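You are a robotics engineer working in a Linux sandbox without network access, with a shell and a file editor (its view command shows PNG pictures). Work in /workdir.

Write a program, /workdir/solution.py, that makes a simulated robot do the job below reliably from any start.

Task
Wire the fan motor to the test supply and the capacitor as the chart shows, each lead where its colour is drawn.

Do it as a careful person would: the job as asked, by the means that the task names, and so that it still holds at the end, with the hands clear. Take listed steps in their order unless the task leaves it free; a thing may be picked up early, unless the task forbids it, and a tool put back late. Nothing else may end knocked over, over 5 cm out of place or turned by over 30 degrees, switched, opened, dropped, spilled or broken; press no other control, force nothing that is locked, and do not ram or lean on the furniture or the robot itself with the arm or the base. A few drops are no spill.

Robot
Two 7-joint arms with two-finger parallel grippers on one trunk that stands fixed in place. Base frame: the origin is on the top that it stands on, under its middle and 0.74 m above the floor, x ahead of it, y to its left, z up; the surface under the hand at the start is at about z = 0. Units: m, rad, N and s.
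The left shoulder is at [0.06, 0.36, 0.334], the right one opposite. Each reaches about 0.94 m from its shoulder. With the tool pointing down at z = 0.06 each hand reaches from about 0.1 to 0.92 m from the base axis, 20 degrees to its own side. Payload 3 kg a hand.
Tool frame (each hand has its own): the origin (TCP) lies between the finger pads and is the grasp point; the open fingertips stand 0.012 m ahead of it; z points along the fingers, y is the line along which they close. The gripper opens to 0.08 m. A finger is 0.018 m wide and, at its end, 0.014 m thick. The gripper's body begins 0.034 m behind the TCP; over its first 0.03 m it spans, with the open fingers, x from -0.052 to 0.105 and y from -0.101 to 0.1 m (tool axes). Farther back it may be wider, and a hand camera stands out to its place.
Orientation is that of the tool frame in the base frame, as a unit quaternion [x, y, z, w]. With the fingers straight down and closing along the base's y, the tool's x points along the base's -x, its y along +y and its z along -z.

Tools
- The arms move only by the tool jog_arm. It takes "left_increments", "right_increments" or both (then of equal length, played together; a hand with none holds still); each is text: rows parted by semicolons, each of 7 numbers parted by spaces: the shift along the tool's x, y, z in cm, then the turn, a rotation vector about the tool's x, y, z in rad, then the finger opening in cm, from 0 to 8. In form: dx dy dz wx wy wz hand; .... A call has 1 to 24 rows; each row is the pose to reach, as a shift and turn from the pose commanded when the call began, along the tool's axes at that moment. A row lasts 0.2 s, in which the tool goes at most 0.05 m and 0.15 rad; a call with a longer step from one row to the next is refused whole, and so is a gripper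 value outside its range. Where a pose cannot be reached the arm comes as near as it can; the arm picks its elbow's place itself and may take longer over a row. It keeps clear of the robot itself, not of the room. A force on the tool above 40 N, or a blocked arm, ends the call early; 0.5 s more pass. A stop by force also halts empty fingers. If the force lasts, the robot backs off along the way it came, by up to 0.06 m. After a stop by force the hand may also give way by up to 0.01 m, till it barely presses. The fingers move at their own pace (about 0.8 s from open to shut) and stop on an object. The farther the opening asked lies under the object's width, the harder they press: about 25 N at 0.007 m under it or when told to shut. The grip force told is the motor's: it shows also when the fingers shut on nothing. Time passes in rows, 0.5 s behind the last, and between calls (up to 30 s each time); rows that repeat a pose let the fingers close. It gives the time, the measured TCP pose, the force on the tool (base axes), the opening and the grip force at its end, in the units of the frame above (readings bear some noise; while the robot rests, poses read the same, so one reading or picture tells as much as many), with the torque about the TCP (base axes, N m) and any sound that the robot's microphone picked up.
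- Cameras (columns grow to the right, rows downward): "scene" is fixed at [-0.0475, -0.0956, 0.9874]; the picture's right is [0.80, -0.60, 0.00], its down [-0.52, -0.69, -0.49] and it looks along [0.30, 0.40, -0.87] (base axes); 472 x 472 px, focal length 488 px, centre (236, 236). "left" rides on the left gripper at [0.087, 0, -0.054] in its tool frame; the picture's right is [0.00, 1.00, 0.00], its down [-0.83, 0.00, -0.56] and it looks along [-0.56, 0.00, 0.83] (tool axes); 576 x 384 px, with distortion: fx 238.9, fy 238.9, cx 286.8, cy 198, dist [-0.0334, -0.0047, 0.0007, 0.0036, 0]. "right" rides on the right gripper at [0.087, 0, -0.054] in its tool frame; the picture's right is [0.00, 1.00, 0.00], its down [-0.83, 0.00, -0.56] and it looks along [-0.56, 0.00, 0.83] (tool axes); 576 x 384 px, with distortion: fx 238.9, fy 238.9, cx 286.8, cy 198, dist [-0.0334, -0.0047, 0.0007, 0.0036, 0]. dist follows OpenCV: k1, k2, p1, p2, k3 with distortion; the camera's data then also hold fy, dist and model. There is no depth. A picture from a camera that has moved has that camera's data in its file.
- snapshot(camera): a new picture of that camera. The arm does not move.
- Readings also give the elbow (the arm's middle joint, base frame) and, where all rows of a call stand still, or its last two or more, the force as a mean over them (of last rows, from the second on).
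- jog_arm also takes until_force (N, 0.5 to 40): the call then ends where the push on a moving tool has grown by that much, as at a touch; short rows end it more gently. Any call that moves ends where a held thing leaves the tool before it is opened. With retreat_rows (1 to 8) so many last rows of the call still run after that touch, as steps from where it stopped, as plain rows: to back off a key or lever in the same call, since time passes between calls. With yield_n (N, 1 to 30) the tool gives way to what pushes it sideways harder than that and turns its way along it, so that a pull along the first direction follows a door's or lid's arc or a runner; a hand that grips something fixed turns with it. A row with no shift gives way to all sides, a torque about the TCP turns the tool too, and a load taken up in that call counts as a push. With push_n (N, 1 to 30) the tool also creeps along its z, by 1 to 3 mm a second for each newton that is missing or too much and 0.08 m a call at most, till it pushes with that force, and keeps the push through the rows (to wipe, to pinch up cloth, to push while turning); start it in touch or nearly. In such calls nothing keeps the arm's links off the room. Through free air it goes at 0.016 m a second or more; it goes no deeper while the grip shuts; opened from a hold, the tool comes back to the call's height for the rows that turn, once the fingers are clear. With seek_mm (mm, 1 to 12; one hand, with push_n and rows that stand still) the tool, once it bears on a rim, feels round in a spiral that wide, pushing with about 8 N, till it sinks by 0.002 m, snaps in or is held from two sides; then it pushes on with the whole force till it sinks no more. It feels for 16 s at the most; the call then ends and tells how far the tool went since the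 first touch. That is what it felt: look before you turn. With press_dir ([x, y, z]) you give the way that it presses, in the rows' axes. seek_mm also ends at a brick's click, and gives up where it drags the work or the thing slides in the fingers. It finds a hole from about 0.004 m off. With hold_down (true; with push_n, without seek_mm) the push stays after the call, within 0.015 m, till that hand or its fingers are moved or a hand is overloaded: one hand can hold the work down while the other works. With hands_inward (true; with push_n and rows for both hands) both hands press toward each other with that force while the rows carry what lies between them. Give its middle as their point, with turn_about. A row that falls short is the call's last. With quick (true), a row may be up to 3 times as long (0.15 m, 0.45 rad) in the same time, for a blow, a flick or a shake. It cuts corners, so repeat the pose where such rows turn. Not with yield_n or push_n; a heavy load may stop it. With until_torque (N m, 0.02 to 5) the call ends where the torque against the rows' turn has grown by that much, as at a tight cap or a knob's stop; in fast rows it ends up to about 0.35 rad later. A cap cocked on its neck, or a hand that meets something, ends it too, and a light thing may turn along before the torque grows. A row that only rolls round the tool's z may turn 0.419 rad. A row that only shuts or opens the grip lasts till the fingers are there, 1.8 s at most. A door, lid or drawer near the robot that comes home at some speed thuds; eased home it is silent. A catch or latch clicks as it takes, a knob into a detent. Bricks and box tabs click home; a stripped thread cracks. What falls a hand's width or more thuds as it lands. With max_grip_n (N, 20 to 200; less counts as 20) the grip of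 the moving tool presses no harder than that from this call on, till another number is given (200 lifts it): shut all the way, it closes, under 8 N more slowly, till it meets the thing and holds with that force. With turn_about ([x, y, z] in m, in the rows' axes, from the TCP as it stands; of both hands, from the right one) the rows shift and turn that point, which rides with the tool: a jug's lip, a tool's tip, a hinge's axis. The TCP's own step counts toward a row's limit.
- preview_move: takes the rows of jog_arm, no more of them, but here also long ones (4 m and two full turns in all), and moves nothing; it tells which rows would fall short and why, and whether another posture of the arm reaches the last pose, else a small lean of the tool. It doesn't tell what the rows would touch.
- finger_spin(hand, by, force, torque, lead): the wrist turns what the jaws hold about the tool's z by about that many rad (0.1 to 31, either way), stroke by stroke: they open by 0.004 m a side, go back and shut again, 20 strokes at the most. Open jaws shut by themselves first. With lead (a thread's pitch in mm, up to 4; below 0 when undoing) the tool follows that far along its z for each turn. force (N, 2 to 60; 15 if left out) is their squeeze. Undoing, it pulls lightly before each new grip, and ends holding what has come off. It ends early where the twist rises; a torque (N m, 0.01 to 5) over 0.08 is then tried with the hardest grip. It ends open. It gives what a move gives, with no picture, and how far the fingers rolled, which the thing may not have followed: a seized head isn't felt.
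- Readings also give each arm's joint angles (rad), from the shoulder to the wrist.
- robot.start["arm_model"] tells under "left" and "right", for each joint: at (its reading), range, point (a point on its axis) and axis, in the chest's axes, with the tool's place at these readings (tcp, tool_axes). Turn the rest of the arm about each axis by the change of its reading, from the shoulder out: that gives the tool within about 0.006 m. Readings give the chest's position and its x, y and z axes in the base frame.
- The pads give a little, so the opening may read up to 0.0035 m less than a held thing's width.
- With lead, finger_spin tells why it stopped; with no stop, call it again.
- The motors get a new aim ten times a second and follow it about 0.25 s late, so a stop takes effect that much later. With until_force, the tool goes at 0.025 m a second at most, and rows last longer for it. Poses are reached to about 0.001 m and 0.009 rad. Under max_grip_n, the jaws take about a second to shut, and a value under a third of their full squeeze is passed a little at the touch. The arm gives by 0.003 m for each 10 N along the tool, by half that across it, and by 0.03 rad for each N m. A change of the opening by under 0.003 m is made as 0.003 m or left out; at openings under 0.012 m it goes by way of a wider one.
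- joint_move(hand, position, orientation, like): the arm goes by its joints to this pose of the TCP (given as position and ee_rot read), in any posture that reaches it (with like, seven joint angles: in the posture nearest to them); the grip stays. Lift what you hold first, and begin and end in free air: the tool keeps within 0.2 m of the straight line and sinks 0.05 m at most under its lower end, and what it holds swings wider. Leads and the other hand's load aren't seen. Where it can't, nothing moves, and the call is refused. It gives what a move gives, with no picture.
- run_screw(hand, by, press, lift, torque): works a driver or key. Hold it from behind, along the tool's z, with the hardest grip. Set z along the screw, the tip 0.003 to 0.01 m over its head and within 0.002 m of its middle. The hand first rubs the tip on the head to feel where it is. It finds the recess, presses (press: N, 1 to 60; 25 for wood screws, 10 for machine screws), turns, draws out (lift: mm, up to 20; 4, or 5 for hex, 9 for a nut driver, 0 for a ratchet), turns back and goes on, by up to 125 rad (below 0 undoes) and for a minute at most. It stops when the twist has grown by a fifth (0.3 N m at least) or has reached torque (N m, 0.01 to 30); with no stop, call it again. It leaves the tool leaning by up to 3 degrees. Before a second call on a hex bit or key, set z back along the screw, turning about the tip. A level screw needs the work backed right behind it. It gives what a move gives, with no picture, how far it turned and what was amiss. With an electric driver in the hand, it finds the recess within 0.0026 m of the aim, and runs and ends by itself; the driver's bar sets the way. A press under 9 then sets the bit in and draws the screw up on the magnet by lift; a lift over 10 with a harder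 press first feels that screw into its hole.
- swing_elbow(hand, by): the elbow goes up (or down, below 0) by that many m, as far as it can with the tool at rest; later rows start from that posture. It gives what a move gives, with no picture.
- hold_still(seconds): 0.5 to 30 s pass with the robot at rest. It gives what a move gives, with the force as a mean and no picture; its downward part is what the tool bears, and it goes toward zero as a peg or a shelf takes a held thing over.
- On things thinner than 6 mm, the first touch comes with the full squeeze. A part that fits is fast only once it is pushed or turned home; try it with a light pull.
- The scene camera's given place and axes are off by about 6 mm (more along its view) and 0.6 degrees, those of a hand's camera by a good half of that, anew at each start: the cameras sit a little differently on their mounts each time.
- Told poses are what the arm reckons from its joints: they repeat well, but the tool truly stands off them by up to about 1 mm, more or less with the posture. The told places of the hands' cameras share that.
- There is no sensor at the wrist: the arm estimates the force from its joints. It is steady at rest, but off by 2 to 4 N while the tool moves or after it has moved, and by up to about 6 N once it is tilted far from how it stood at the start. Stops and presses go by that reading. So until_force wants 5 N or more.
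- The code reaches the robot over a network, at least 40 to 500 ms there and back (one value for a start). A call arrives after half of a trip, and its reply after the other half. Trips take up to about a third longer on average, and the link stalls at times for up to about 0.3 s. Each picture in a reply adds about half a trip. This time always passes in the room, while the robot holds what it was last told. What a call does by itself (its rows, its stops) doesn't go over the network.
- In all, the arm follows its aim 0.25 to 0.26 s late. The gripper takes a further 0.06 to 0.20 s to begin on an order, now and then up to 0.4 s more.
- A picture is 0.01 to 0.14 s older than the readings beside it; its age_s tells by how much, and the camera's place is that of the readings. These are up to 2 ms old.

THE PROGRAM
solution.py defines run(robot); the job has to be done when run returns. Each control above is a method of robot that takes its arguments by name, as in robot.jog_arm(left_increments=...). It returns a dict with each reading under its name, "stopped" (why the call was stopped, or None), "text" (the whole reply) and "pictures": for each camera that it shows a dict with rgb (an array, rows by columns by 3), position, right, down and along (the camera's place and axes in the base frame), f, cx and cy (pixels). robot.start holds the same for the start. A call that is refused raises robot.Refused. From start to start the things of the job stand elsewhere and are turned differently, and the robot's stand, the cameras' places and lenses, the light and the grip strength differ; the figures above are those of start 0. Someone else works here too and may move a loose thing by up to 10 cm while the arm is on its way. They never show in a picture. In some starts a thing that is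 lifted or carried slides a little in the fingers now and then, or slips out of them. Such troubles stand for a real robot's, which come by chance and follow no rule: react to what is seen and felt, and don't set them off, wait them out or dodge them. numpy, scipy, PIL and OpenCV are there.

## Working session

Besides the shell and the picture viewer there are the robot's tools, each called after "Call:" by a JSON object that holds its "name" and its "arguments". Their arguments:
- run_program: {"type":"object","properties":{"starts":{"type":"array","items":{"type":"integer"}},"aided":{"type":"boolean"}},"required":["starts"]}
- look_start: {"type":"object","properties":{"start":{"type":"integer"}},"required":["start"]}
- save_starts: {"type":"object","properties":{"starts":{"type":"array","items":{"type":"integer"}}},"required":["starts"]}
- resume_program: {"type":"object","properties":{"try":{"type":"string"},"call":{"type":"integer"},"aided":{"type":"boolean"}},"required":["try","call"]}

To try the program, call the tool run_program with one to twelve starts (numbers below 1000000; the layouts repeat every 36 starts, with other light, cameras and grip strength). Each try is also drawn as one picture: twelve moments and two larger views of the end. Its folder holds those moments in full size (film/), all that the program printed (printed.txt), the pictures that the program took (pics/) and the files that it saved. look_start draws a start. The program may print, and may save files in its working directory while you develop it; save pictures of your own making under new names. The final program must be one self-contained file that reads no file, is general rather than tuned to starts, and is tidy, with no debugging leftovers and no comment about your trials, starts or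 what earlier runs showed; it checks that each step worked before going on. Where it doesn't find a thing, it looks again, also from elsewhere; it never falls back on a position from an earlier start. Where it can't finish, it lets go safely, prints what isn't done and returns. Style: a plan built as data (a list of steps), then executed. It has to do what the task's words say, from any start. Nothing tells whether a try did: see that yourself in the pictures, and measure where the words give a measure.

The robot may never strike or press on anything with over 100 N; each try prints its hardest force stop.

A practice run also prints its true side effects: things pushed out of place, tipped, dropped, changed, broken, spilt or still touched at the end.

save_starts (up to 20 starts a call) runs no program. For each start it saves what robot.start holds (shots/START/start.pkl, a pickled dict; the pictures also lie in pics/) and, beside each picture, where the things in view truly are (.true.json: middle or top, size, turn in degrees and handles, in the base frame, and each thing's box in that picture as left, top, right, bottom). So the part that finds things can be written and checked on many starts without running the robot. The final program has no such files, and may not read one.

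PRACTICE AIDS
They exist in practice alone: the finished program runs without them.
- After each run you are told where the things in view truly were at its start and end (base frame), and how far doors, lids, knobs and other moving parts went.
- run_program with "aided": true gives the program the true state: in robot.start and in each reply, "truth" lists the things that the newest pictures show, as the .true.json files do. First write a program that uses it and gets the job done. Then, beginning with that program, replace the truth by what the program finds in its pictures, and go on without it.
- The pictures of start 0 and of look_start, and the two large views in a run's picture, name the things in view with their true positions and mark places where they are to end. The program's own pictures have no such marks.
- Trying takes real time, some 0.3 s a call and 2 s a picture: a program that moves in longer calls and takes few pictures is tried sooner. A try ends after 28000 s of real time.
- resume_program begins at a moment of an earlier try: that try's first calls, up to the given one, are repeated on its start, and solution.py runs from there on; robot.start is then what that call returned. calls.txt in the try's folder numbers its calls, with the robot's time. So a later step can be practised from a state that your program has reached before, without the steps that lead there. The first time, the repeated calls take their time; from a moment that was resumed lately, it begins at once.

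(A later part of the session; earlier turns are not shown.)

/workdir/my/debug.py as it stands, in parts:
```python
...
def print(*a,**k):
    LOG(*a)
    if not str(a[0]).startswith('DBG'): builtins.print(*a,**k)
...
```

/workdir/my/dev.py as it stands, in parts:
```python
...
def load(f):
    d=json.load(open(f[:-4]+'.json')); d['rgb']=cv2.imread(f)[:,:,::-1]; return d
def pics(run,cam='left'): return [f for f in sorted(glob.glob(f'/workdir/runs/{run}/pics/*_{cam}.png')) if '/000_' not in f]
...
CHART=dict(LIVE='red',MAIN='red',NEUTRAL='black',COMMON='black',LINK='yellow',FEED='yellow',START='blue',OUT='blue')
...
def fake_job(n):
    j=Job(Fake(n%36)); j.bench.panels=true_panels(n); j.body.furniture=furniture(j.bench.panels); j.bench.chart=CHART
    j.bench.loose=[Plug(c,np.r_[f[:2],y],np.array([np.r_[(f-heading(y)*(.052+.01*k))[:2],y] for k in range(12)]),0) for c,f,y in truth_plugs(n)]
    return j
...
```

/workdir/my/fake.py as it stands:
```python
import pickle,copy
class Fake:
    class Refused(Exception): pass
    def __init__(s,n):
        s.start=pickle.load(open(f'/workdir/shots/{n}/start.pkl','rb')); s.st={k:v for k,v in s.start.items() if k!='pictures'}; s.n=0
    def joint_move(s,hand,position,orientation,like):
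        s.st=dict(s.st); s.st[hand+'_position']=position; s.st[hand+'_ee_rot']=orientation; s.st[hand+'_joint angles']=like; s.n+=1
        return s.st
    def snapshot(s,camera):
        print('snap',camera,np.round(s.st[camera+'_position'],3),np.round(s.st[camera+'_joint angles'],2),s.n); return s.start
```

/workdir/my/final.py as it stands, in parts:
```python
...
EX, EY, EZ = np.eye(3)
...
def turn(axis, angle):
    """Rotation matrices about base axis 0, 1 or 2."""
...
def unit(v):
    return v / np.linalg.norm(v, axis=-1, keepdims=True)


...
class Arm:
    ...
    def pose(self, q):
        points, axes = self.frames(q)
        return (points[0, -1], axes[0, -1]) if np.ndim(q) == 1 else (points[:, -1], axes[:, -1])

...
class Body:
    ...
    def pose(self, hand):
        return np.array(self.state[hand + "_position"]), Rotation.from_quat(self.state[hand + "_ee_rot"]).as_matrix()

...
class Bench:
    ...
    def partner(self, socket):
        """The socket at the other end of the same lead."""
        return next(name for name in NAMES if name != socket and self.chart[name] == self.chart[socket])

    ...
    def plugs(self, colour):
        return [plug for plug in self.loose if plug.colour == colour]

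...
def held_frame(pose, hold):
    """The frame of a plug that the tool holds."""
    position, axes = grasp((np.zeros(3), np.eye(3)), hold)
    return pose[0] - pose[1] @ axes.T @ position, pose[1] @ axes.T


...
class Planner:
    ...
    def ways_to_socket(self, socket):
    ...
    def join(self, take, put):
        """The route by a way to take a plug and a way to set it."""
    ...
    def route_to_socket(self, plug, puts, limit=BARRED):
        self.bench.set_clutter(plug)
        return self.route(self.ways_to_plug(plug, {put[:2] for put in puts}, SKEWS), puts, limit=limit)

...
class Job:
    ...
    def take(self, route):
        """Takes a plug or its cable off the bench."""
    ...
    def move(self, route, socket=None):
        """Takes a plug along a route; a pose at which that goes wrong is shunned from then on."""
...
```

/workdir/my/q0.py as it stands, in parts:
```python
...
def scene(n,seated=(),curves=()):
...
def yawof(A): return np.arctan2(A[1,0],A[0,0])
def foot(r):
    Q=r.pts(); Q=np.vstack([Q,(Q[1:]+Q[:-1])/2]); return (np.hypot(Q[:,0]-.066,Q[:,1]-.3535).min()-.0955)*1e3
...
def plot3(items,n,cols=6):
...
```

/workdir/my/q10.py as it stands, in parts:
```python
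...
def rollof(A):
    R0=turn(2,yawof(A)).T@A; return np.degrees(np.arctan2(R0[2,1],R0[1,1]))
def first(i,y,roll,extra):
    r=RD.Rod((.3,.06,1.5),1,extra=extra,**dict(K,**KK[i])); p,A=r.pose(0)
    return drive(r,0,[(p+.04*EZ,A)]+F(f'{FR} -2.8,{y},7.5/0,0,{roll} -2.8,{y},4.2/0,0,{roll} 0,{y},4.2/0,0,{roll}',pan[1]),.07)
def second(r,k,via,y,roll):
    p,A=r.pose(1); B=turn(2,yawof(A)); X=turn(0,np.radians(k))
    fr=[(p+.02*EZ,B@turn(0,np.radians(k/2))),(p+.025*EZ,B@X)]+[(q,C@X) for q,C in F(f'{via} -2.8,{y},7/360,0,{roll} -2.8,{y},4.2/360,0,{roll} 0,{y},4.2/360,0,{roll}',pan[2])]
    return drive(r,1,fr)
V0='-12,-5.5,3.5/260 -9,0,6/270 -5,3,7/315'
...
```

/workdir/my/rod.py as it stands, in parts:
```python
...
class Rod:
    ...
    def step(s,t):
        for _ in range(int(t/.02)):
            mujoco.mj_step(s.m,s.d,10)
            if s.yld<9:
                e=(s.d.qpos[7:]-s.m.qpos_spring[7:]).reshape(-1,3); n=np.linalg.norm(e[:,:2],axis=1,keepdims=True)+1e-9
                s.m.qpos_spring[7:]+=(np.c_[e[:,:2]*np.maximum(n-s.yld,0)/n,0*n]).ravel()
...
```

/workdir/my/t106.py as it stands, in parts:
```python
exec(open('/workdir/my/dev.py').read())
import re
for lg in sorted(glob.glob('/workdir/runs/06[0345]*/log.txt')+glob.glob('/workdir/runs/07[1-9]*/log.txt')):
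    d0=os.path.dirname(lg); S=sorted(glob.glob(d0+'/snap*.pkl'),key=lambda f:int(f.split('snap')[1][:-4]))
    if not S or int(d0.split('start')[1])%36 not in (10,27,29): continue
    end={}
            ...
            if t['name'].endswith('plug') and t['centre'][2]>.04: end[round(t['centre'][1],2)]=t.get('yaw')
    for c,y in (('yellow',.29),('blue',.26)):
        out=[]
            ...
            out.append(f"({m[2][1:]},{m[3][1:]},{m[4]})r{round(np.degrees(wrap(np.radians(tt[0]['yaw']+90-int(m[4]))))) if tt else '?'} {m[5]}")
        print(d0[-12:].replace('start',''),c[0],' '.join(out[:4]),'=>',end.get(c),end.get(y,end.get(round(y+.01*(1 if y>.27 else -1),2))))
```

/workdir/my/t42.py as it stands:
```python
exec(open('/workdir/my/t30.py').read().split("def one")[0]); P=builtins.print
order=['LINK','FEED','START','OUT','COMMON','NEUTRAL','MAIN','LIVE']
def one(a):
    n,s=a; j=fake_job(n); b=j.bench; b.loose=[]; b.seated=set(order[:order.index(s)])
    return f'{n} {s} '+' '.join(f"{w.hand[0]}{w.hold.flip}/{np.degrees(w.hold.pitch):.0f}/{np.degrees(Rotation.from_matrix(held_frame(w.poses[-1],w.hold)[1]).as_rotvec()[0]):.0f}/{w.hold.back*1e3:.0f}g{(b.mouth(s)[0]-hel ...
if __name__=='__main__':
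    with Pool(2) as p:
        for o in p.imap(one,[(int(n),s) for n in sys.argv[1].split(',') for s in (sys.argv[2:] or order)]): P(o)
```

```bash
cd /workdir && export OMP_NUM_THREADS=1 && cat > my/t107.py <<'E'
exec(open('/workdir/my/dev.py').read())
import re
Z=dict(zip(range(372,384),(32,'bad',24,22,22,25,23,21,'arch',34,29,23)))
for n,z in Z.items():
    o=[]
    for f in pics(f'071_start{n}','right')[1:]:
        d=json.load(open(f[:-4]+'.json')); a=d['along']
        o.append((f[-13:-10],round(np.degrees(np.arcsin(-a[2]))-56),round(np.degrees(np.arctan2(-a[1],-a[0])))))
    print(n,z,o)
src=open('/workdir/my/t106.py').read().split('\n',1)[1].replace("glob.glob('/workdir/runs/06[0345]*/log.txt')+glob.glob('/workdir/runs/07[1-9]*/log.txt')","glob.glob('/workdir/runs/04[0134]*/log.txt')").replace("not in (10,27,29)","in (10,27,29,2,11,25)").replace("('yellow',.29),('blue',.26)","('yellow',.24),('blue',.2)").replace("(1 if y>.27 else -1)","1")
exec(src)
E
python my/t107.py 2>&1 | cut -c1-170; python my/t42.py 0 FEED OUT LINK START 2>&1 | cut -c1-900
```

```text
372 32 [('131', 20, -101), ('225', 11, -92)]
373 bad [('210', 11, -45), ('297', 11, -99)]
374 24 [('126', 20, -111), ('218', 11, -92)]
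375 22 [('100', 20, -108), ('156', 0, 106), ('200', 11, -90)]
376 22 [('159', 20, -100), ('319', 0, 99), ('403', 0, -60), ('443', 0, -32)]
377 25 [('125', 20, -96), ('215', 11, -92)]
378 23 [('101', 20, -94), ('201', 10, -92)]
379 21 [('119', 20, -110), ('206', 11, -91)]
380 arch [('137', 20, -112), ('249', 11, -100)]
381 34 [('124', 20, -112), ('211', 11, -93)]
382 29 [('103', 20, -111), ('195', 11, -93)]
383 23 [('105', 20, -110), ('217', 11, -93)]
s/040_0 y l1/20 (.147,.139,-96)r1 r1/20 => [0.221, 0.357, 0.022] -91.0
s/040_0 b r1/0 (.181,.141,-116)r-179 r1/12 => [0.169, 0.318, 0.021] 89.0
s/040_1 y l1/35 (.143,.137,-98)r1 r1/20 (.143,.140,-97)r0 r0/25 => [0.173, 0.362, 0.061] -90.0
s/040_1 b r1/0 (.143,.098,-95)r12 r1/6 => [0.177, 0.315, 0.049] 90.0
/040_13 y l1/35 (.144,.146,-97)r0 r1/0 (.183,.150,-87)r1 l0/-40 (.133,.154,-94)r0 l0/-40 => [0.215, 0.355, 0.025] -90.0
/040_13 b r1/0 (.137,.100,-92)r1 r1/6 => [0.203, 0.32, 0.018] -91.0
/040_16 y l1/20 (.115,.137,-105)r-1 r0/25 => [0.224, 0.355, 0.021] -90.0
/040_16 b r1/0 (.144,.099,-95)r1 r1/6 => [0.208, 0.324, 0.017] -91.0
s/041_3 y  => [0.128, 0.006, 0.003] None
s/041_3 b  => [0.336, 0.007, 0.003] None
s/043_1 y l1/35 (.137,.144,-100)r1 r1/20 (.138,.147,-99)r0 r1/20 (.138,.146,-99)r0 r1/20 => [0.219, 0.356, 0.024] -90.0
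s/043_1 b r1/0 (.138,.101,-94)r3 r1/6 => [0.198, 0.316, 0.019] -90.0
/043_12 y l1/35 (.142,.144,-98)r1 r1/20 => [0.221, 0.357, 0.027] -90.0
/043_12 b r1/0 (.145,.099,-93)r3 r1/6 => [0.212, 0.32, 0.02] -91.0
/043_14 y l1/20 (.124,.139,-99)r2 r1/20 => [0.221, 0.358, 0.021] -90.0
/043_14 b r1/0 (.134,.099,-93)r0 r1/6 => [0.21, 0.319, 0.019] -91.0
/043_15 y l1/20 (.126,.137,-97)r1 r1/20 => [0.221, 0.357, 0.019] -90.0
/043_15 b r1/6 (.142,.119,-97)r2 r1/6 => [0.201, 0.321, 0.019] -91.0
/043_17 y l1/20 (.132,.131,-94)r0 r1/20 => [0.221, 0.358, 0.021] -90.0
/043_17 b r1/0 (.131,.115,-93)r1 r1/6 => [0.214, 0.319, 0.019] -91.0
/043_21 y l1/35 (.141,.146,-99)r1 r1/20 (.141,.147,-97)r-1 r1/20 (.141,.147,-98)r0 l0/-40 => [0.219, 0.357, 0.026] -90.0
/043_21 b r1/0 (.140,.099,-94)r3 r1/6 => [0.209, 0.32, 0.019] -91.0
s/043_5 y l1/35 (.134,.142,-99)r1 r1/20 => [0.22, 0.357, 0.025] -90.0
s/043_5 b r1/0 (.141,.109,-92)r3 r1/6 => [0.209, 0.319, 0.018] -91.0
s/043_7 y l1/20 (.138,.136,-94)r1 r1/20 => [0.22, 0.357, 0.02] -90.0
s/043_7 b r1/0 (.136,.100,-94)r2 r1/6 => [0.206, 0.319, 0.018] -91.0
s/043_8 y l1/20 (.128,.135,-93)r-2 r1/20 => [0.22, 0.357, 0.02] -90.0
s/043_8 b r1/0 (.145,.098,-90)r0 r1/6 => [0.205, 0.319, 0.018] -91.0
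s/043_9 y l1/20 (.150,.137,-87)r-1 r1/20 => [0.223, 0.358, 0.022] -90.0
s/043_9 b r1/0 (.134,.101,-93)r0 r1/6 => [0.208, 0.321, 0.019] -91.0
/044_18 y l1/20 (.147,.135,-95)r1 r1/20 => [0.222, 0.357, 0.022] -90.0
/044_18 b r1/0 (.138,.117,-90)r1 r1/6 => [0.21, 0.319, 0.019] -91.0
/044_19 y l1/20 (.122,.140,-101)r2 r1/20 => [0.222, 0.357, 0.023] -90.0
/044_19 b r1/0 (.141,.117,-92)r3 r1/6 => [0.212, 0.319, 0.019] -91.0
/044_20 y l1/35 (.144,.145,-96)r0 r1/20 => [0.221, 0.358, 0.026] -90.0
/044_20 b r1/0 (.142,.114,-90)r3 r1/6 => [0.212, 0.319, 0.02] -91.0
/044_22 y l1/35 (.154,.144,-96)r0 r1/20 => [0.223, 0.358, 0.031] -90.0
/044_22 b r1/0 (.136,.115,-91)r3 r1/6 => [0.212, 0.319, 0.02] -91.0
/044_23 y l1/20 (.146,.132,-93)r1 r1/20 => [0.221, 0.357, 0.02] -90.0
/044_23 b r1/0 (.128,.119,-95)r4 r1/0 => [0.207, 0.318, 0.018] -91.0
/044_24 y l1/20 (.123,.136,-97)r1 r1/20 => [0.221, 0.358, 0.02] -90.0
/044_24 b r1/0 (.131,.120,-93)r2 r1/0 => [0.209, 0.319, 0.018] -91.0
/044_26 y l1/35 (.144,.149,-97)r1 r1/20 (.222,.193,-7)r0 l0/10 => [0.239, 0.359, 0.025] -90.0
/044_26 b r1/0 (.151,.107,-94)r2 r1/6 => [0.222, 0.313, 0.027] -90.0
/044_28 y l1/35 (.146,.143,-98)r1 r1/20 => [0.22, 0.356, 0.025] -90.0
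/044_28 b r1/0 (.134,.120,-92)r2 r1/0 => [0.207, 0.318, 0.017] -91.0
/044_30 y l1/20 (.198,.131,-79)r1 r1/-15 (.198,.131,-78)r0 r0/-20 (.152,.148,-72)r-3 l0/5 => [0.21, 0.351, 0.021] -90.0
/044_30 b r1/6 (.103,.192,-108)r-176 r1/-15 (.198,.143,-83)r-180 r1/6 => [0.184, 0.317, 0.03] 90.0
/044_31 y l1/35 (.148,.141,-98)r0 r1/20 => [0.222, 0.357, 0.029] -90.0
/044_31 b r1/0 (.141,.118,-91)r4 r1/6 => [0.211, 0.32, 0.019] -91.0
/044_33 y l1/35 (.144,.137,-97)r1 r1/20 => [0.22, 0.357, 0.026] -90.0
/044_33 b r1/0 (.129,.122,-95)r3 r1/0 => [0.21, 0.32, 0.019] -91.0
0 FEED l0/10/15/22g11n0r8o18:1.4 l0/5/15/24g11n0r6o21:1.5 r0/25/30/16g11n0r10o16:1.7 l0/10/10/22g11n0r10o14:1.9 l0/5/10/24g11n0r6o16:1.9 r0/31/30/16g11n0r12o9:2.2 r0/5/15/24g11n0r6o21:2.2 r0/5/10/24g11n0r6o16:2.4 r1/20/40/16g11n0r4o36:2.4 r0/10/10/22g11n0r10o14:2.4 l0/18/20/16g11n0r9o17:2.5 r1/35/40/16g11n0r7o18:2.6 r0/10/15/22g11n0r8o18:2.6 r0/25/25/16g11n0r11o12:2.7
0 OUT l0/10/10/20g11n0r10o36:0.8 l0/5/10/24g11n0r8o39:1.1 l0/10/15/20g11n0r9o42:1.2 l1/11/15/16g11n0r4o44:1.4 r1/20/25/20g11n0r14o41:1.5 r1/11/20/22g11n0r10o43:1.5 r1/20/20/20g11n0r13o36:1.5 r1/11/25/22g11n0r13o48:1.6 r0/18/30/20g11n0r13o48:1.6 l0/18/10/16g11n0r9o26:1.6 r0/25/25/20g11n0r15o36:1.6 r1/6/20/24g11n0r9o47:1.7 r0/31/25/16g11n0r12o30:1.7 r1/35/25/16g11n0r13o25:1.7
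0 LINK l0/10/-15/20g11n0r8o25:1.0 l0/18/-20/20g11n0r11o18:1.1 l0/25/-25/16g11n0r11o17:1.1 l0/5/-10/24g11n0r8o24:1.2 l0/5/-15/24g11n0r6o29:1.4 l0/25/-30/16g11n0r10o24:1.6 l0/31/-30/16g11n0r12o15:1.7 l0/31/-25/12g11n0r8o10:1.7 l1/20/-20/22g11n0r8o13:1.9 l0/10/-10/22g11n0r11o18:2.1 l0/0/-10/24g11n0r4o27:2.2 l1/35/-30/12g11n0r9o11:2.3 l0/18/-15/16g11n0r9o15:2.5 l1/35/-25/12g7n0r9o6:3.5
0 START l1/0/-15/24g11n0r2o22:2.6 l1/0/-10/24g11n0r4o19:2.8 l1/6/-10/20g11n0r5o16:4.6 r1/0/30/22g4n0r3o5:6.2 l1/11/-15/24g11n0r1o6:7.5
```

```bash
cd /workdir && export OMP_NUM_THREADS=1 && cat > my/q11.py <<'E'
exec(open('/workdir/my/q10.py').read().split("def job")[0])
import itertools
KK=[dict(w=w,tw=tw,yld=y,mp=mp) for w,tw,y,mp in itertools.product((.006,.009,.013),(.8,1.3,2.),(.26,.36),(.004,))]
def mid(r):
    Q=r.pts(); return ((Q.min(0)+Q.max(0))/2*1000).round().astype(int)[[0,2]].tolist(),(Q[1:-1].mean(0)*1000).round().astype(int)[[0,2]].tolist()
def job(i):
    o=[]
    for roll in (-20,-30):
        r=first(i,-2,roll,scene(0)); p,A=r.pose(1); r2=second(r,0,V0,2,40)
        o+=[(p[:2]*1000).round().astype(int).tolist(),round(np.degrees(yawof(A))),round(rollof(A)),*mid(r2),'|']
    return o
if __name__=='__main__':
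    with Pool(2) as p:
        for k,o in zip(KK,p.map(job,range(len(KK)))): P(list(k.values()),*o)
E
time python my/q11.py; python - <<'E'
import pickle,glob
for run in ('044_start22','044_start24','040_start1'):
  S=sorted(glob.glob(f'/workdir/runs/{run}/snap*.pkl'))
  for f in S[-2:]:
    for t in pickle.load(open(f,'rb'))['truth']:
        if t['name'] in('yellow patch lead',): print(run,t)
E
```

```text
[0.006, 0.8, 0.26, 0.004] [118, 134] -100 90 [189, 69] [177, 71] | [129, 132] -96 90 [189, 72] [177, 73] |
[0.006, 0.8, 0.36, 0.004] [155, 141] -86 90 [187, 79] [175, 76] | [159, 143] -84 90 [187, 80] [175, 77] |
[0.006, 1.3, 0.26, 0.004] [136, 145] -106 0 [224, 55] [222, 56] | [137, 144] -106 0 [223, 60] [221, 61] |
[0.006, 1.3, 0.36, 0.004] [130, 143] -94 90 [186, 78] [176, 75] | [129, 143] -93 90 [186, 79] [175, 76] |
[0.006, 2.0, 0.26, 0.004] [139, 145] -105 0 [222, 58] [221, 60] | [142, 144] -105 0 [222, 61] [221, 63] |
[0.006, 2.0, 0.36, 0.004] [88, 151] -109 0 [215, 68] [211, 66] | [90, 151] -109 0 [211, 72] [208, 69] |
[0.009, 0.8, 0.26, 0.004] [141, 148] -107 0 [227, 27] [225, 27] | [143, 147] -108 0 [230, 36] [227, 36] |
[0.009, 0.8, 0.36, 0.004] [162, 138] -82 90 [187, 78] [176, 74] | [166, 140] -81 90 [187, 79] [175, 76] |
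[0.009, 1.3, 0.26, 0.004] [145, 146] -106 0 [228, 44] [225, 46] | [148, 145] -106 0 [228, 51] [225, 53] |
[0.009, 1.3, 0.36, 0.004] [98, 151] -108 0 [208, 70] [206, 66] | [102, 150] -108 0 [201, 75] [199, 71] |
[0.009, 2.0, 0.26, 0.004] [147, 146] -105 0 [226, 52] [223, 55] | [151, 145] -106 0 [226, 56] [224, 59] |
[0.009, 2.0, 0.36, 0.004] [89, 153] -110 0 [217, 61] [212, 59] | [91, 151] -110 0 [214, 66] [210, 64] |
[0.013, 0.8, 0.26, 0.004] [148, 149] -106 0 [226, 22] [225, 22] | [150, 148] -107 0 [228, 27] [227, 27] |
[0.013, 0.8, 0.36, 0.004] [87, 155] -106 0 [217, 22] [212, 25] | [88, 154] -107 0 [218, 22] [214, 25] |
[0.013, 1.3, 0.26, 0.004] [151, 146] -104 0 [229, 34] [227, 34] | [153, 146] -106 0 [230, 40] [228, 41] |
[0.013, 1.3, 0.36, 0.004] [90, 155] -108 0 [221, 33] [216, 34] | [93, 153] -109 0 [220, 51] [214, 50] |
[0.013, 2.0, 0.26, 0.004] [154, 145] -103 0 [229, 43] [226, 46] | [155, 145] -105 0 [229, 48] [227, 51] |
[0.013, 2.0, 0.36, 0.004] [93, 153] -108 0 [220, 50] [214, 50] | [96, 152] -108 0 [217, 57] [212, 57] |
044_start22 {'name': 'yellow patch lead', 'centre': [0.223, 0.358, 0.031], 'corners': [[0.197, 0.25, 0.041], [0.219, 0.245, 0.042], [0.219, 0.47, 0.042], [0.197, 0.466, 0.039]], 'top_z': 0.042}
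044_start22 {'name': 'yellow patch lead', 'centre': [0.223, 0.358, 0.031], 'corners': [[0.197, 0.25, 0.041], [0.219, 0.245, 0.042], [0.219, 0.47, 0.042], [0.197, 0.466, 0.039]], 'top_z': 0.042}
044_start24 {'name': 'yellow patch lead', 'centre': [0.221, 0.358, 0.02], 'corners': [[0.197, 0.249, 0.039], [0.219, 0.245, 0.042], [0.219, 0.47, 0.042], [0.195, 0.463, 0.036]], 'top_z': 0.042}
044_start24 {'name': 'yellow patch lead', 'centre': [0.221, 0.358, 0.02], 'corners': [[0.197, 0.249, 0.039], [0.219, 0.245, 0.042], [0.219, 0.47, 0.042], [0.195, 0.463, 0.036]], 'top_z': 0.042}
040_start1 {'name': 'yellow patch lead', 'centre': [0.173, 0.362, 0.061], 'corners': [[0.186, 0.256, 0.04], [0.219, 0.245, 0.042], [0.219, 0.47, 0.042], [0.171, 0.444, 0.038]], 'top_z': 0.102}
040_start1 {'name': 'yellow patch lead', 'centre': [0.173, 0.362, 0.061], 'corners': [[0.186, 0.256, 0.04], [0.219, 0.245, 0.042], [0.219, 0.47, 0.042], [0.171, 0.444, 0.038]], 'top_z': 0.102}
real	1m11.565s
user	2m9.450s
sys	0m0.166s
```

```bash
cd /workdir && export OMP_NUM_THREADS=1 && cat > my/q12.py <<'E'
exec(open('/workdir/my/q11.py').read().split("def job")[0])
KK=[dict(w=w,tw=tw,yld=y,mp=mp) for w,tw,y,mp in ((.012,.75,.3,.004),(.010,.7,.3,.006),(.009,.8,.33,.006),(.009,.8,.36,.004),(.011,.6,.33,.004),(.007,.7,.3,.008),(.011,1.,.34,.005),(.008,.6,.3,.005))]
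def desc(r): m=mid(r)[1]; return f'{m[0]},{m[1]}f{foot(r):.0f}'
def twist(r,i,deg):
    r=copy.deepcopy(r); p,A=r.pose(i); r.move(i,(p,A@turn(0,np.radians(deg)))); r.step(1); return r
VN='-12,-5.5,3.5/260,0,-15 -9,0,6/270,0,-30 -5,3,7/315,0,-30'
def job(i):
    r=first(i,-2,-30,scene(0)); p,A=r.pose(1); a=second(r,0,V0,2,40); b=twist(a,1,-90); c=twist(b,1,-90)
    S=[('40',a),('tw-90',b),('tw-180',c),('neg40',second(r,0,VN,2,40)),('20',second(r,0,V0,2,20)),('-20',second(r,0,V0,2,-20))]
    return ((p[:2]*1000).round().astype(int).tolist(),round(np.degrees(yawof(A))),round(rollof(A))),[(n+' '+desc(x),[x.pts(),r.pts()]) for n,x in S]
if __name__=='__main__':
    with Pool(2) as p: res=p.map(job,range(len(KK)))
    for a,o in res: P(*a,' | '.join(n for n,_ in o))
    plot3([x for _,o in res[1:6] for x in o],0)
E
time python my/q12.py
```

```text
Traceback (most recent call last):
  File "/workdir/my/q12.py", line 1, in <module>
    exec(open('/workdir/my/q11.py').read().split("def job")[0])
    ~~~~^^^^^^^^^^^^^^^^^^^^^^^^^^^^^^^^^^^^^^^^^^^^^^^^^^^^^^^
  File "<string>", line 1
    exec(open('/workdir/my/q10.py').read().split("
                                                 ^
SyntaxError: unterminated string literal (detected at line 1)

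real	0m0.053s
user	0m0.044s
sys	0m0.009s
```

View /workdir/my/z.png

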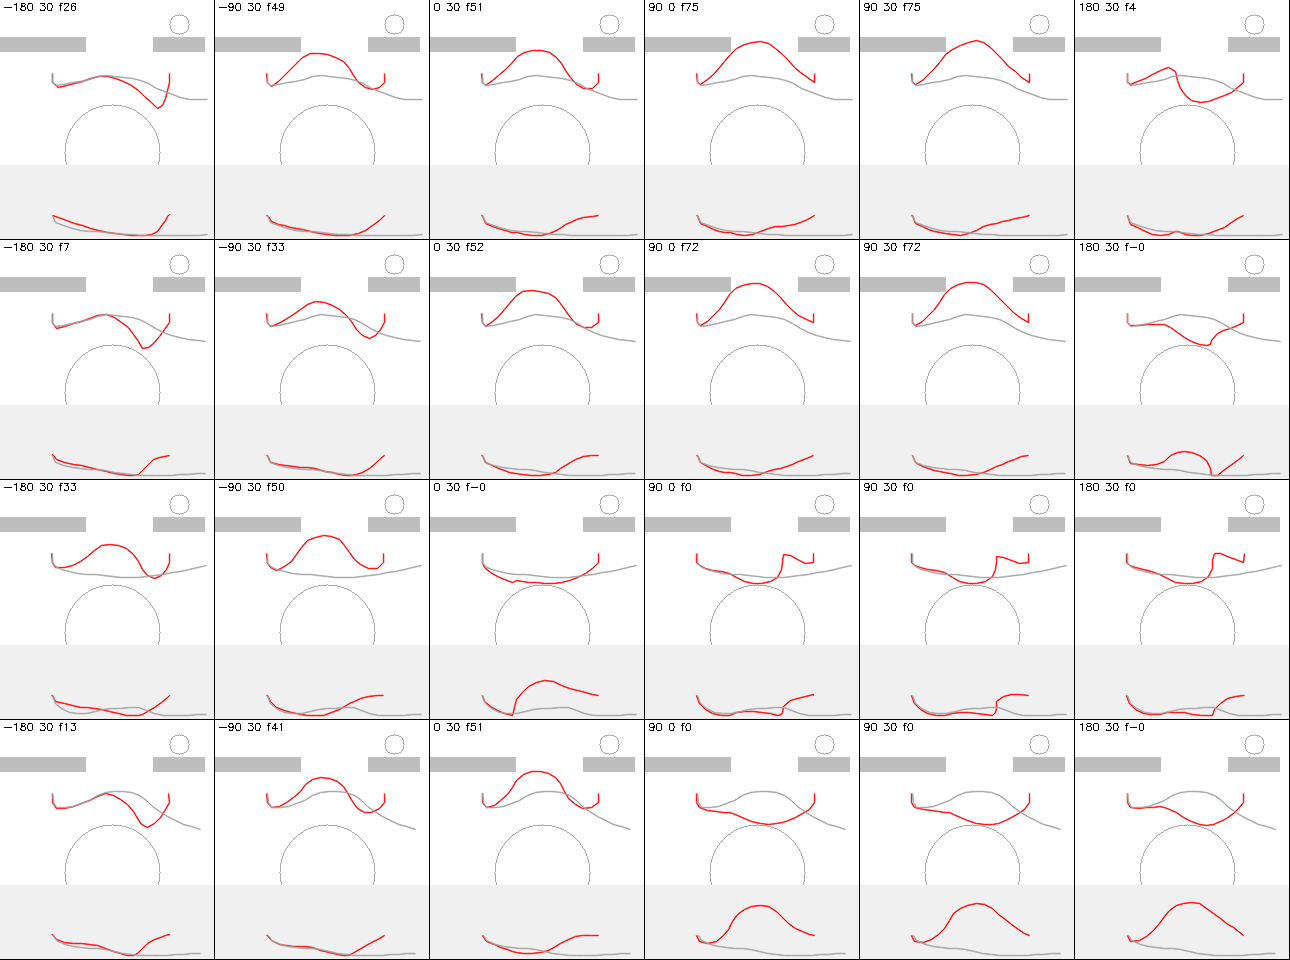

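```bash
cd /workdir && export OMP_NUM_THREADS=1 && python - <<'E'
a=open('my/q10.py').read().split("def job")[0]
b=open('my/q12.py').read().split('\n',1)[1]
head,tail=b.split("def job")
open('my/qq.py','w').write(a+'''def mid(r): return 0,(r.pts()[1:-1].mean(0)*1000).round().astype(int)[[0,2]].tolist()
'''+head)
open('my/q12.py','w').write("exec(open('/workdir/my/qq.py').read())\ndef job"+tail)
E
time python my/q12.py
```

```text
[126, 150] -106 0 40 221,23f50 | tw-90 222,15f55 | tw-180 216,15f57 | neg40 224,23f57 | 20 221,20f51 | -20 221,17f51
[194, 131] -79 90 40 175,67f-0 | tw-90 174,61f-0 | tw-180 194,17f32 | neg40 175,67f-0 | 20 175,66f0 | -20 174,65f0
[172, 132] -81 90 40 175,71f0 | tw-90 174,66f-0 | tw-180 194,20f27 | neg40 175,71f0 | 20 175,70f0 | -20 174,69f0
[166, 140] -81 90 40 175,76f0 | tw-90 173,72f-0 | tw-180 179,38f15 | neg40 174,75f0 | 20 175,75f0 | -20 174,75f0
[175, 134] -90 180 40 180,73f-0 | tw-90 178,68f-0 | tw-180 174,62f0 | neg40 179,74f-0 | 20 180,72f-0 | -20 179,71f-0
[175, 128] -91 180 40 178,71f-0 | tw-90 177,66f0 | tw-180 175,57f0 | neg40 178,70f0 | 20 178,70f-0 | -20 177,69f0
[119, 147] -106 0 40 219,33f47 | tw-90 218,16f51 | tw-180 212,18f53 | neg40 223,32f54 | 20 218,21f47 | -20 216,19f45
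[180, 132] -79 90 40 176,73f0 | tw-90 175,68f-0 | tw-180 173,49f0 | neg40 175,73f0 | 20 175,73f0 | -20 175,72f0
real	0m26.469s
user	0m49.628s
sys	0m0.186s
```

```bash
cd /workdir && export OMP_NUM_THREADS=1 && cat > my/q13.py <<'E'
exec(open('/workdir/my/qq.py').read())
def hump(r):
    Q=r.pts(); c=unit(Q[-3]-Q[4]); h=Q[10]-(Q[4]+Q[-3])/2; h-=c*(h@c); x=unit(EX-c*c[0]); return round(np.degrees(np.arctan2(h@np.cross(c,x),h@x)))
def job(a):
    i,fr,roll=a
    r=RD.Rod((.3,.06,1.5),1,extra=scene(0),**dict(K,**KK[i])); p,A=r.pose(0); o=[]; r.move(0,(p+.04*EZ,A)); Ps=[]
    for k,f in enumerate(F(f'{fr} -2.8,-2,7.5/0,0,{roll} -2.8,-2,4.2/0,0,{roll} 0,-2,4.2/0,0,{roll}',pan[1])):
        r.move(0,f,v=.06); p,A=r.pose(1)
        if k: o.append(f'{hump(r)}/{rollof(A):.0f}'); Ps.append((o[-1],[r.pts()]))
    return o,Ps
if __name__=='__main__':
    with Pool(2) as p: res=p.map(job,[(i,FR,-30) for i in range(len(KK))])
    for o,_ in res: P(*o)
    plot3([x for _,o in res[:4] for x in o[1:]],0)
E
time python my/q13.py
```

```text
31/-4 -72/-90 -35/-90 -29/-0 -22/-0 -11/-0 -12/0
45/-46 -64/-90 -30/-90 -28/-0 -12/-0 -10/-0 -11/-0
37/-6 -67/-90 -31/-90 -30/-0 -10/0 -10/-0 -11/0
56/-45 170/-86 -164/-90 -169/-107 83/90 82/90 99/90
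62/-3 -175/-90 -159/-90 -165/-107 106/180 98/180 120/180
56/-109 -179/-90 -160/-90 -168/180 121/180 106/180 142/180
22/-3 -68/-90 -36/-82 -31/0 -13/-0 -11/-0 -12/-0
46/3 -177/-90 -159/-91 -173/180 102/169 89/90 114/90
real	0m14.467s
user	0m27.044s
sys	0m0.124s
```

```bash
cd /workdir && ls runs/071_start380/film; python - <<'E'
import cv2,glob,numpy as np
ims=[]
for n in (380,381,373):
    fs=sorted(glob.glob(f'/workdir/runs/071_start{n}/film/*'))
    for f in fs[7:12]:
        im=cv2.imread(f); h=im.shape[0]; c=im[int(.43*h):int(.68*h),int(.39*h):int(.64*h)]
        c=cv2.resize((255*(c/255)**.75).astype(np.uint8),(330,330),interpolation=cv2.INTER_CUBIC); cv2.putText(c,f'{n} '+f.split('/')[-1],(3,14),0,.45,(0,255,0),1); ims.append(c)
cv2.imwrite('/workdir/my/z.png',np.vstack([np.hstack(ims[i:i+5]) for i in (0,5,10)]))
E
```

```text
00_0s.png
01_32s.png
02_59s.png
03_119s.png
04_150s.png
05_224s.png
06_284s.png
07_378s.png
08_489s.png
09_705s.png
10_880s.png
11_1093s.png
```

View /workdir/my/z.png

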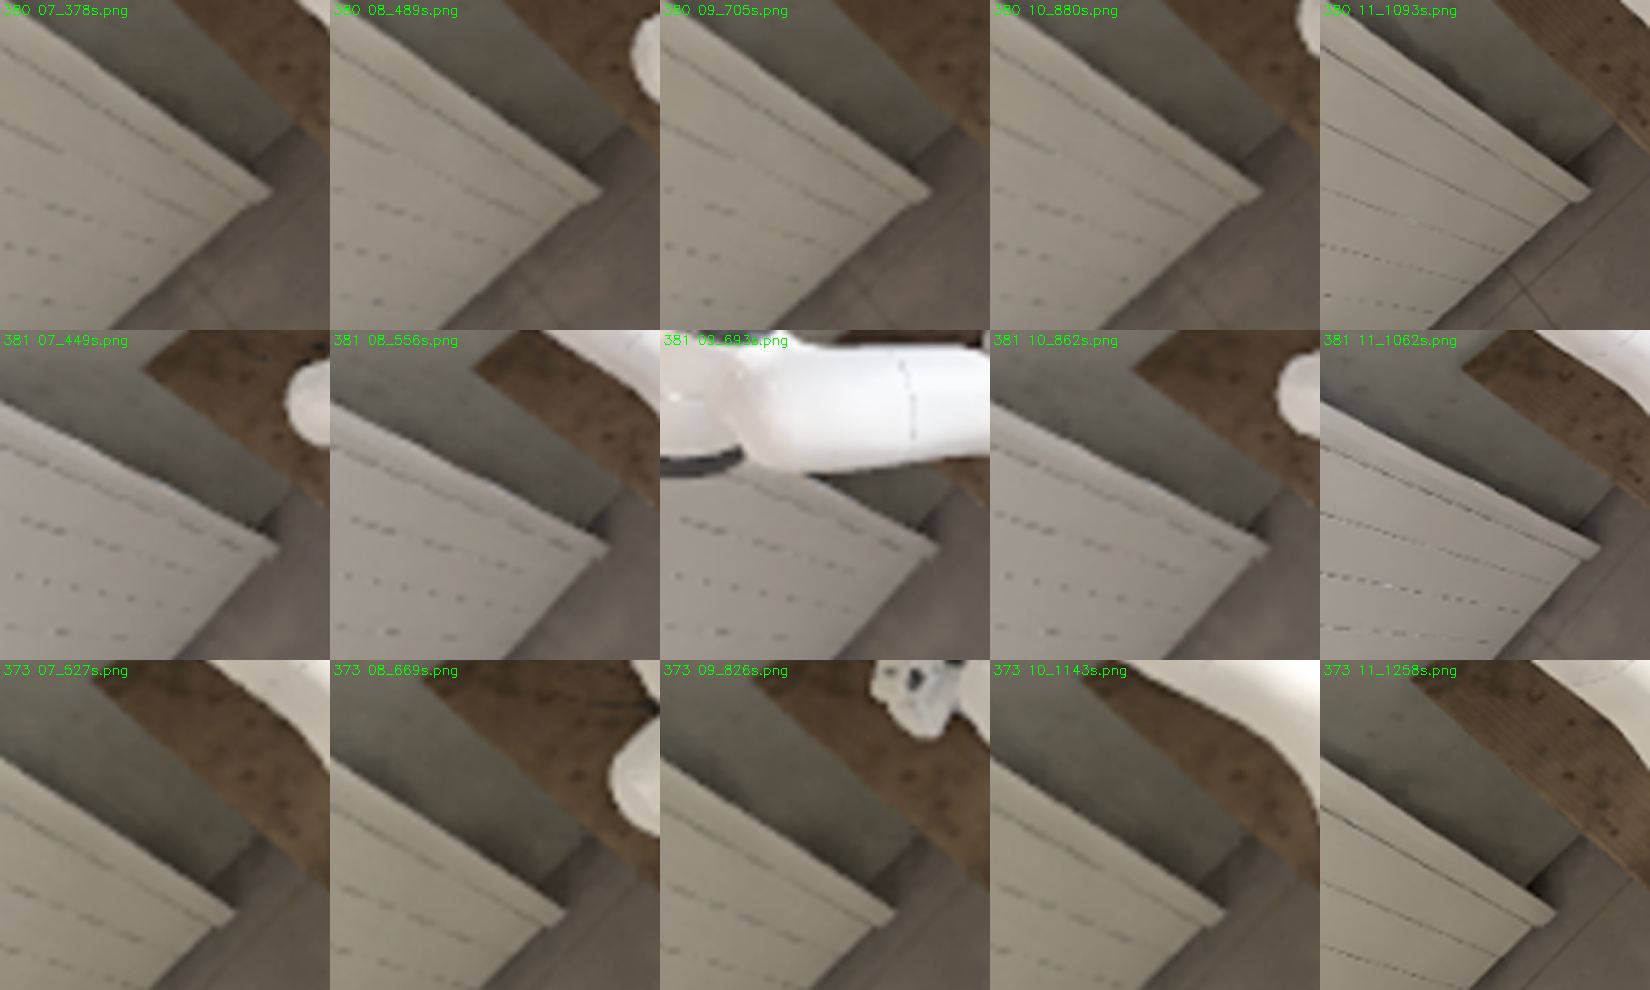

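```bash
cd /workdir && python - <<'E'
import cv2,glob,numpy as np
ims=[]
for n,ks in ((380,(7,8,9)),(381,(11,))):
    fs=sorted(glob.glob(f'/workdir/runs/071_start{n}/film/*'))
    for k in ks:
        f=fs[k]; im=cv2.imread(f); h,w=im.shape[:2]; o=(w-h)//2; c=im[int(.43*h):int(.68*h),o+int(.39*h):o+int(.64*h)]
        c=cv2.resize((255*(c/255)**.75).astype(np.uint8),(330,330),interpolation=cv2.INTER_CUBIC); cv2.putText(c,f'{n} '+f.split('/')[-1],(3,14),0,.45,(0,255,0),1); ims.append(c)
cv2.imwrite('/workdir/my/z.png',np.hstack(ims))
E
cat my/t30.py; cat my/ends.py
```

```text
exec(open('/workdir/my/dev.py').read())
from multiprocessing import Pool
import builtins
def print(*a): pass
def desc(r): 
    h=r.take.hold; roll=np.degrees(Rotation.from_matrix(held_frame(r.put.poses[-1],h)[1]).as_rotvec()[0])
    return f"{r.take.hand[0]}{h.flip}/{np.degrees(h.pitch):.0f}"+(f"/{roll:.0f}" if not r.put.plug else '')+('c' if h.site else 's' if r.take.opening==WIDE else '')+f":{r.cost:.0f}"
def best(j,H,s):
    pl=j.planner; puts=pl.ways_to_socket(s)
    if not puts: return 'NOPUT'
    r=pl.route_to_socket(H,puts)
    if r: return desc(r)
    r=pl.route_to_stage(H,puts); return 'STAGE '+desc(r) if r else 'NONE'
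def one(n):
    j=fake_job(n); b=j.bench; pl=j.planner; out=[]; t=time.time(); hd=lambda s:sorted(b.plugs(CHART[s]),key=b.leads_the_way,reverse=True)
    for pair in (('LINK','START'),('COMMON','MAIN')):
        P=hd(pair[1])
        if P and min(p.spot[0] for p in P)<b.panels[1,0]-.02:
            r=next(filter(None,(pl.route_aside(x,PANEL_OF[b.partner(pair[1])]) for x in P)),None); out.append('aside '+(desc(r) if r else 'NONE'))
            if r: H=r.put.plug; b.loose=[p for p in b.loose if p.colour!=H.colour]+[H,H._replace(spot=H.spot-.25*heading(H.spot[2]))]; b.moved[H.colour]=H.spot,True
        for s in pair:
            P=hd(s)
            if len(P)==2: out.append(f"{s[:3]} {best(j,P[0],s)}")
            b.loose=[p for p in b.loose if p.colour!=CHART[s]]; b.seated|={s,b.partner(s)}
    return f'{n} '+' | '.join(out)+f' {time.time()-t:.0f}s'
if __name__=='__main__':
    with Pool(2) as p:
        for o in p.imap(one,[int(a) for a in sys.argv[1:]] or range(36)): builtins.print(o,flush=True)
import cv2,glob,sys,numpy as np
ims=[]
for d in sum((sorted(glob.glob('/workdir/runs/'+a)) for a in sys.argv[1:]),[]):
    im=cv2.imread(d+'/film.png')[760:940,190:400]; im=cv2.resize(im,None,fx=1.9,fy=1.9,interpolation=cv2.INTER_CUBIC); cv2.putText(im,d.split('/')[-1],(4,330),0,.6,(0,255,0),2); ims.append(im)
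while len(ims)%4: ims.append(0*ims[0])
cv2.imwrite('/workdir/my/z.png',np.vstack([np.hstack(ims[i:i+4]) for i in range(0,len(ims),4)]))
```

View /workdir/my/z.png

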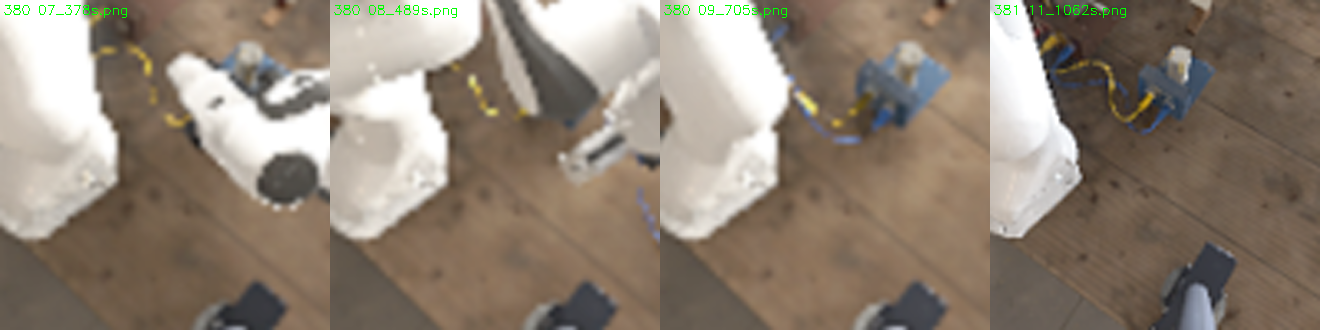

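```bash
cd /workdir && export OMP_NUM_THREADS=1 && cat > my/q14.py <<'E'
exec(open('/workdir/my/qq.py').read())
exec('def hump'+open('/workdir/my/q13.py').read().split('def hump')[1].split('def job')[0])
def job(a):
    i,fr,seed=a; g=np.random.default_rng(seed)
    r=RD.Rod((g.uniform(.15,.4),g.uniform(.05,.12),g.uniform(1,2.1)),1,extra=scene(0),**dict(K,**KK[i])); p,A=r.pose(0); r.move(0,(p+.04*EZ,A))
    r.move(0,*F(f'{fr} -2.8,-2,7.5/0,0,-20 -2.8,-2,4.2/0,0,-20 0,-2,4.2/0,0,-20',pan[1]),v=g.uniform(.04,.06)); p,A=r.pose(1)
    return f'{hump(r)}/{round(rollof(A))}'
if __name__=='__main__':
    with Pool(2) as p:
        for a in sys.argv[1:]:
            y=a.split(); fr=a if '/' in a else f'-4.5,-52,43/{y[0]} -4.5,-45,33/{y[1]} -4,-35,19/{y[2]} -2.5,-27,10/{y[3]} -2.5,-19,8/0'
            P(a,'|',*p.map(job,[(i,fr,i) for i in range(len(KK))]),flush=True)
E
time python my/q14.py "120 120 100 30" "90 90 75 15" "70 70 60 15" "50 50 45 15" "30 30 30 15" "0 0 0 0" "90 70 45 15"
cat > my/t108.py <<'E'
exec(open('/workdir/my/t30.py').read().split("def best")[0]); P=builtins.print
def one(n):
    j=fake_job(n); b=j.bench; pl=j.planner; out=[]
    for s in ('LINK','START'):
        H=sorted(b.plugs(CHART[s]),key=b.leads_the_way,reverse=True)
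        if len(H)==2:
            r=pl.route_to_socket(H[0],pl.ways_to_socket(s))
            if r:
                Fr=[held_frame(j.body.arms[r.take.hand].pose(q),r.take.hold) for q in r.path]; z=np.array([f[0][2] for f in Fr]); k=z.argmax()
                e=lambda i:'%d:%d,%d,%d'%(z[i]*100,*Rotation.from_matrix(Fr[i][1]).as_euler('ZYX',degrees=True))
                out.append(f'{n} {s} {desc(r)} '+' '.join(e(k+np.abs(z[k:]-h).argmin()) for h in (1,.33,.26,.19,.12)))
            else: out.append(f'{n} {s} none')
        b.loose=[p for p in b.loose if p.colour!=CHART[s]]; b.seated|={s,b.partner(s)}
    return '\n'.join(out)
if __name__=='__main__':
    with Pool(2) as p:
        for o in p.imap(one,[int(a) for a in sys.argv[1:]]): P(o,flush=True)
E
time python my/t108.py 0 3 12 15 22 23
```

```text
120 120 100 30 | -11/0 -11/0 -12/0 85/90 124/180 -10/0 -11/0 -12/0
90 90 75 15 | 79/90 -12/0 72/90 84/90 122/180 135/180 52/90 103/90
70 70 60 15 | 67/90 117/90 70/90 84/90 122/180 137/180 53/90 105/90
50 50 45 15 | 61/90 115/90 69/90 84/90 122/180 137/180 51/90 99/90
30 30 30 15 | 57/90 113/90 68/90 84/90 119/180 137/-180 50/90 104/90
0 0 0 0 | 38/90 107/90 68/90 85/90 114/180 135/-180 48/90 102/90
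90 70 45 15 | 77/90 118/90 71/90 84/90 123/-180 135/-180 53/90 104/90
0 LINK l1/20/-20:14 41:88,8,-1 33:88,1,0 26:82,0,0 18:73,-3,-2 12:58,-7,-11
0 START none
3 START r1/0/30s:13 41:88,-2,0 32:87,0,0 26:82,1,0 19:70,1,0 12:31,2,0
12 LINK l1/35/-30s:16 41:89,10,-1 33:88,1,0 25:82,0,0 18:71,-2,-2 10:-12,38,-7
12 START l1/0/-10:12 41:89,7,0 32:88,0,0 26:84,-2,-1 19:82,-7,-8 11:33,10,-12
15 LINK l1/20/-20:12 41:87,8,-1 33:88,1,0 25:82,0,0 19:76,-3,-2 11:56,-6,-13
15 START r1/0/30s:13 41:90,-2,0 32:88,0,0 26:82,1,0 19:71,1,0 11:26,2,0
22 START l1/0/-10:12 41:87,6,0 32:88,0,0 26:84,-2,-1 19:81,-7,-8 11:33,10,-12
23 LINK l1/20/-20:13 41:87,8,-1 33:88,1,0 25:82,-1,0 18:73,-4,-3 11:57,-6,-13
23 START none
real	1m34.864s
user	2m57.082s
sys	0m0.167s

real	3m6.740s
user	5m19.547s
sys	0m19.894s
```

```bash
cd /workdir && export OMP_NUM_THREADS=1 && time python my/q14.py "105 105 95 30" "110 110 110 60" "120 120 75 15" "120 120 120 60" "140 140 110 30" "160 160 130 60" "100 120 120 30" "90 90 90 60"
```

```text
105 105 95 30 | -11/0 -12/0 -12/0 84/90 123/-180 -11/0 -12/0 -12/0
110 110 110 60 | -13/0 -14/0 -15/0 -14/0 -15/0 -12/0 -14/0 -14/0
120 120 75 15 | 90/90 -12/0 78/90 85/90 123/180 134/-180 54/90 107/90
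120 120 120 60 | -13/0 -14/0 -15/0 -14/0 -15/0 -13/0 -14/0 -14/0
140 140 110 30 | -11/0 -11/0 -12/0 -13/0 -13/0 -10/0 -11/0 -11/0
160 160 130 60 | -11/0 -12/0 -13/0 -13/0 -14/0 -12/0 -12/0 -13/0
100 120 120 30 | -13/0 -14/0 -14/0 -13/0 -13/0 -13/0 -13/0 -14/0
90 90 90 60 | 80/90 -14/0 -14/0 85/90 123/180 135/180 -13/0 104/90
real	1m56.827s
user	3m40.621s
sys	0m0.174s
```

```bash
cd /workdir && export OMP_NUM_THREADS=1 && cat >> my/qq.py <<'E'
KK=KK[2:6]+[dict(w=w,tw=tw,yld=y,mp=mp) for w,tw,y,mp in ((.009,.6,.4,.004),(.013,.8,.3,.004),(.013,1.3,.36,.004),(.022,1.5,.28,.008),(.02,.7,.33,.004),(.012,.5,.36,.003))]
E
time python my/q14.py "90 90 75 15" "90 100 115 45" "90 100 110 60" "90 100 125 45" "90 105 120 70" "90 95 105 75" "90 110 135 90"
```

```text
90 90 75 15 | 75/90 87/90 123/-180 134/-180 107/90 -11/0 -12/0 -14/0 -15/0 128/180
90 100 115 45 | -15/0 -14/0 -15/0 134/180 -17/0 -14/0 -13/0 -15/0 -17/0 -18/0
90 100 110 60 | -15/0 -15/0 -15/0 133/180 -17/0 -14/0 -14/0 -15/0 -18/0 -18/0
90 100 125 45 | -15/0 -14/0 -15/0 -13/0 -17/0 -15/0 -14/0 -16/0 -18/0 -17/0
90 105 120 70 | -16/0 -15/0 -16/0 -14/0 -17/0 -15/0 -14/0 -15/0 -19/0 -18/0
90 95 105 75 | -16/0 -15/0 -17/0 134/180 -17/0 -15/0 -14/0 -15/0 -18/0 -18/0
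90 110 135 90 | -17/0 -15/0 -17/0 -18/0 -17/0 -17/0 -15/0 -18/0 -20/0 -18/0
real	2m10.147s
user	3m59.782s
sys	0m0.242s
```

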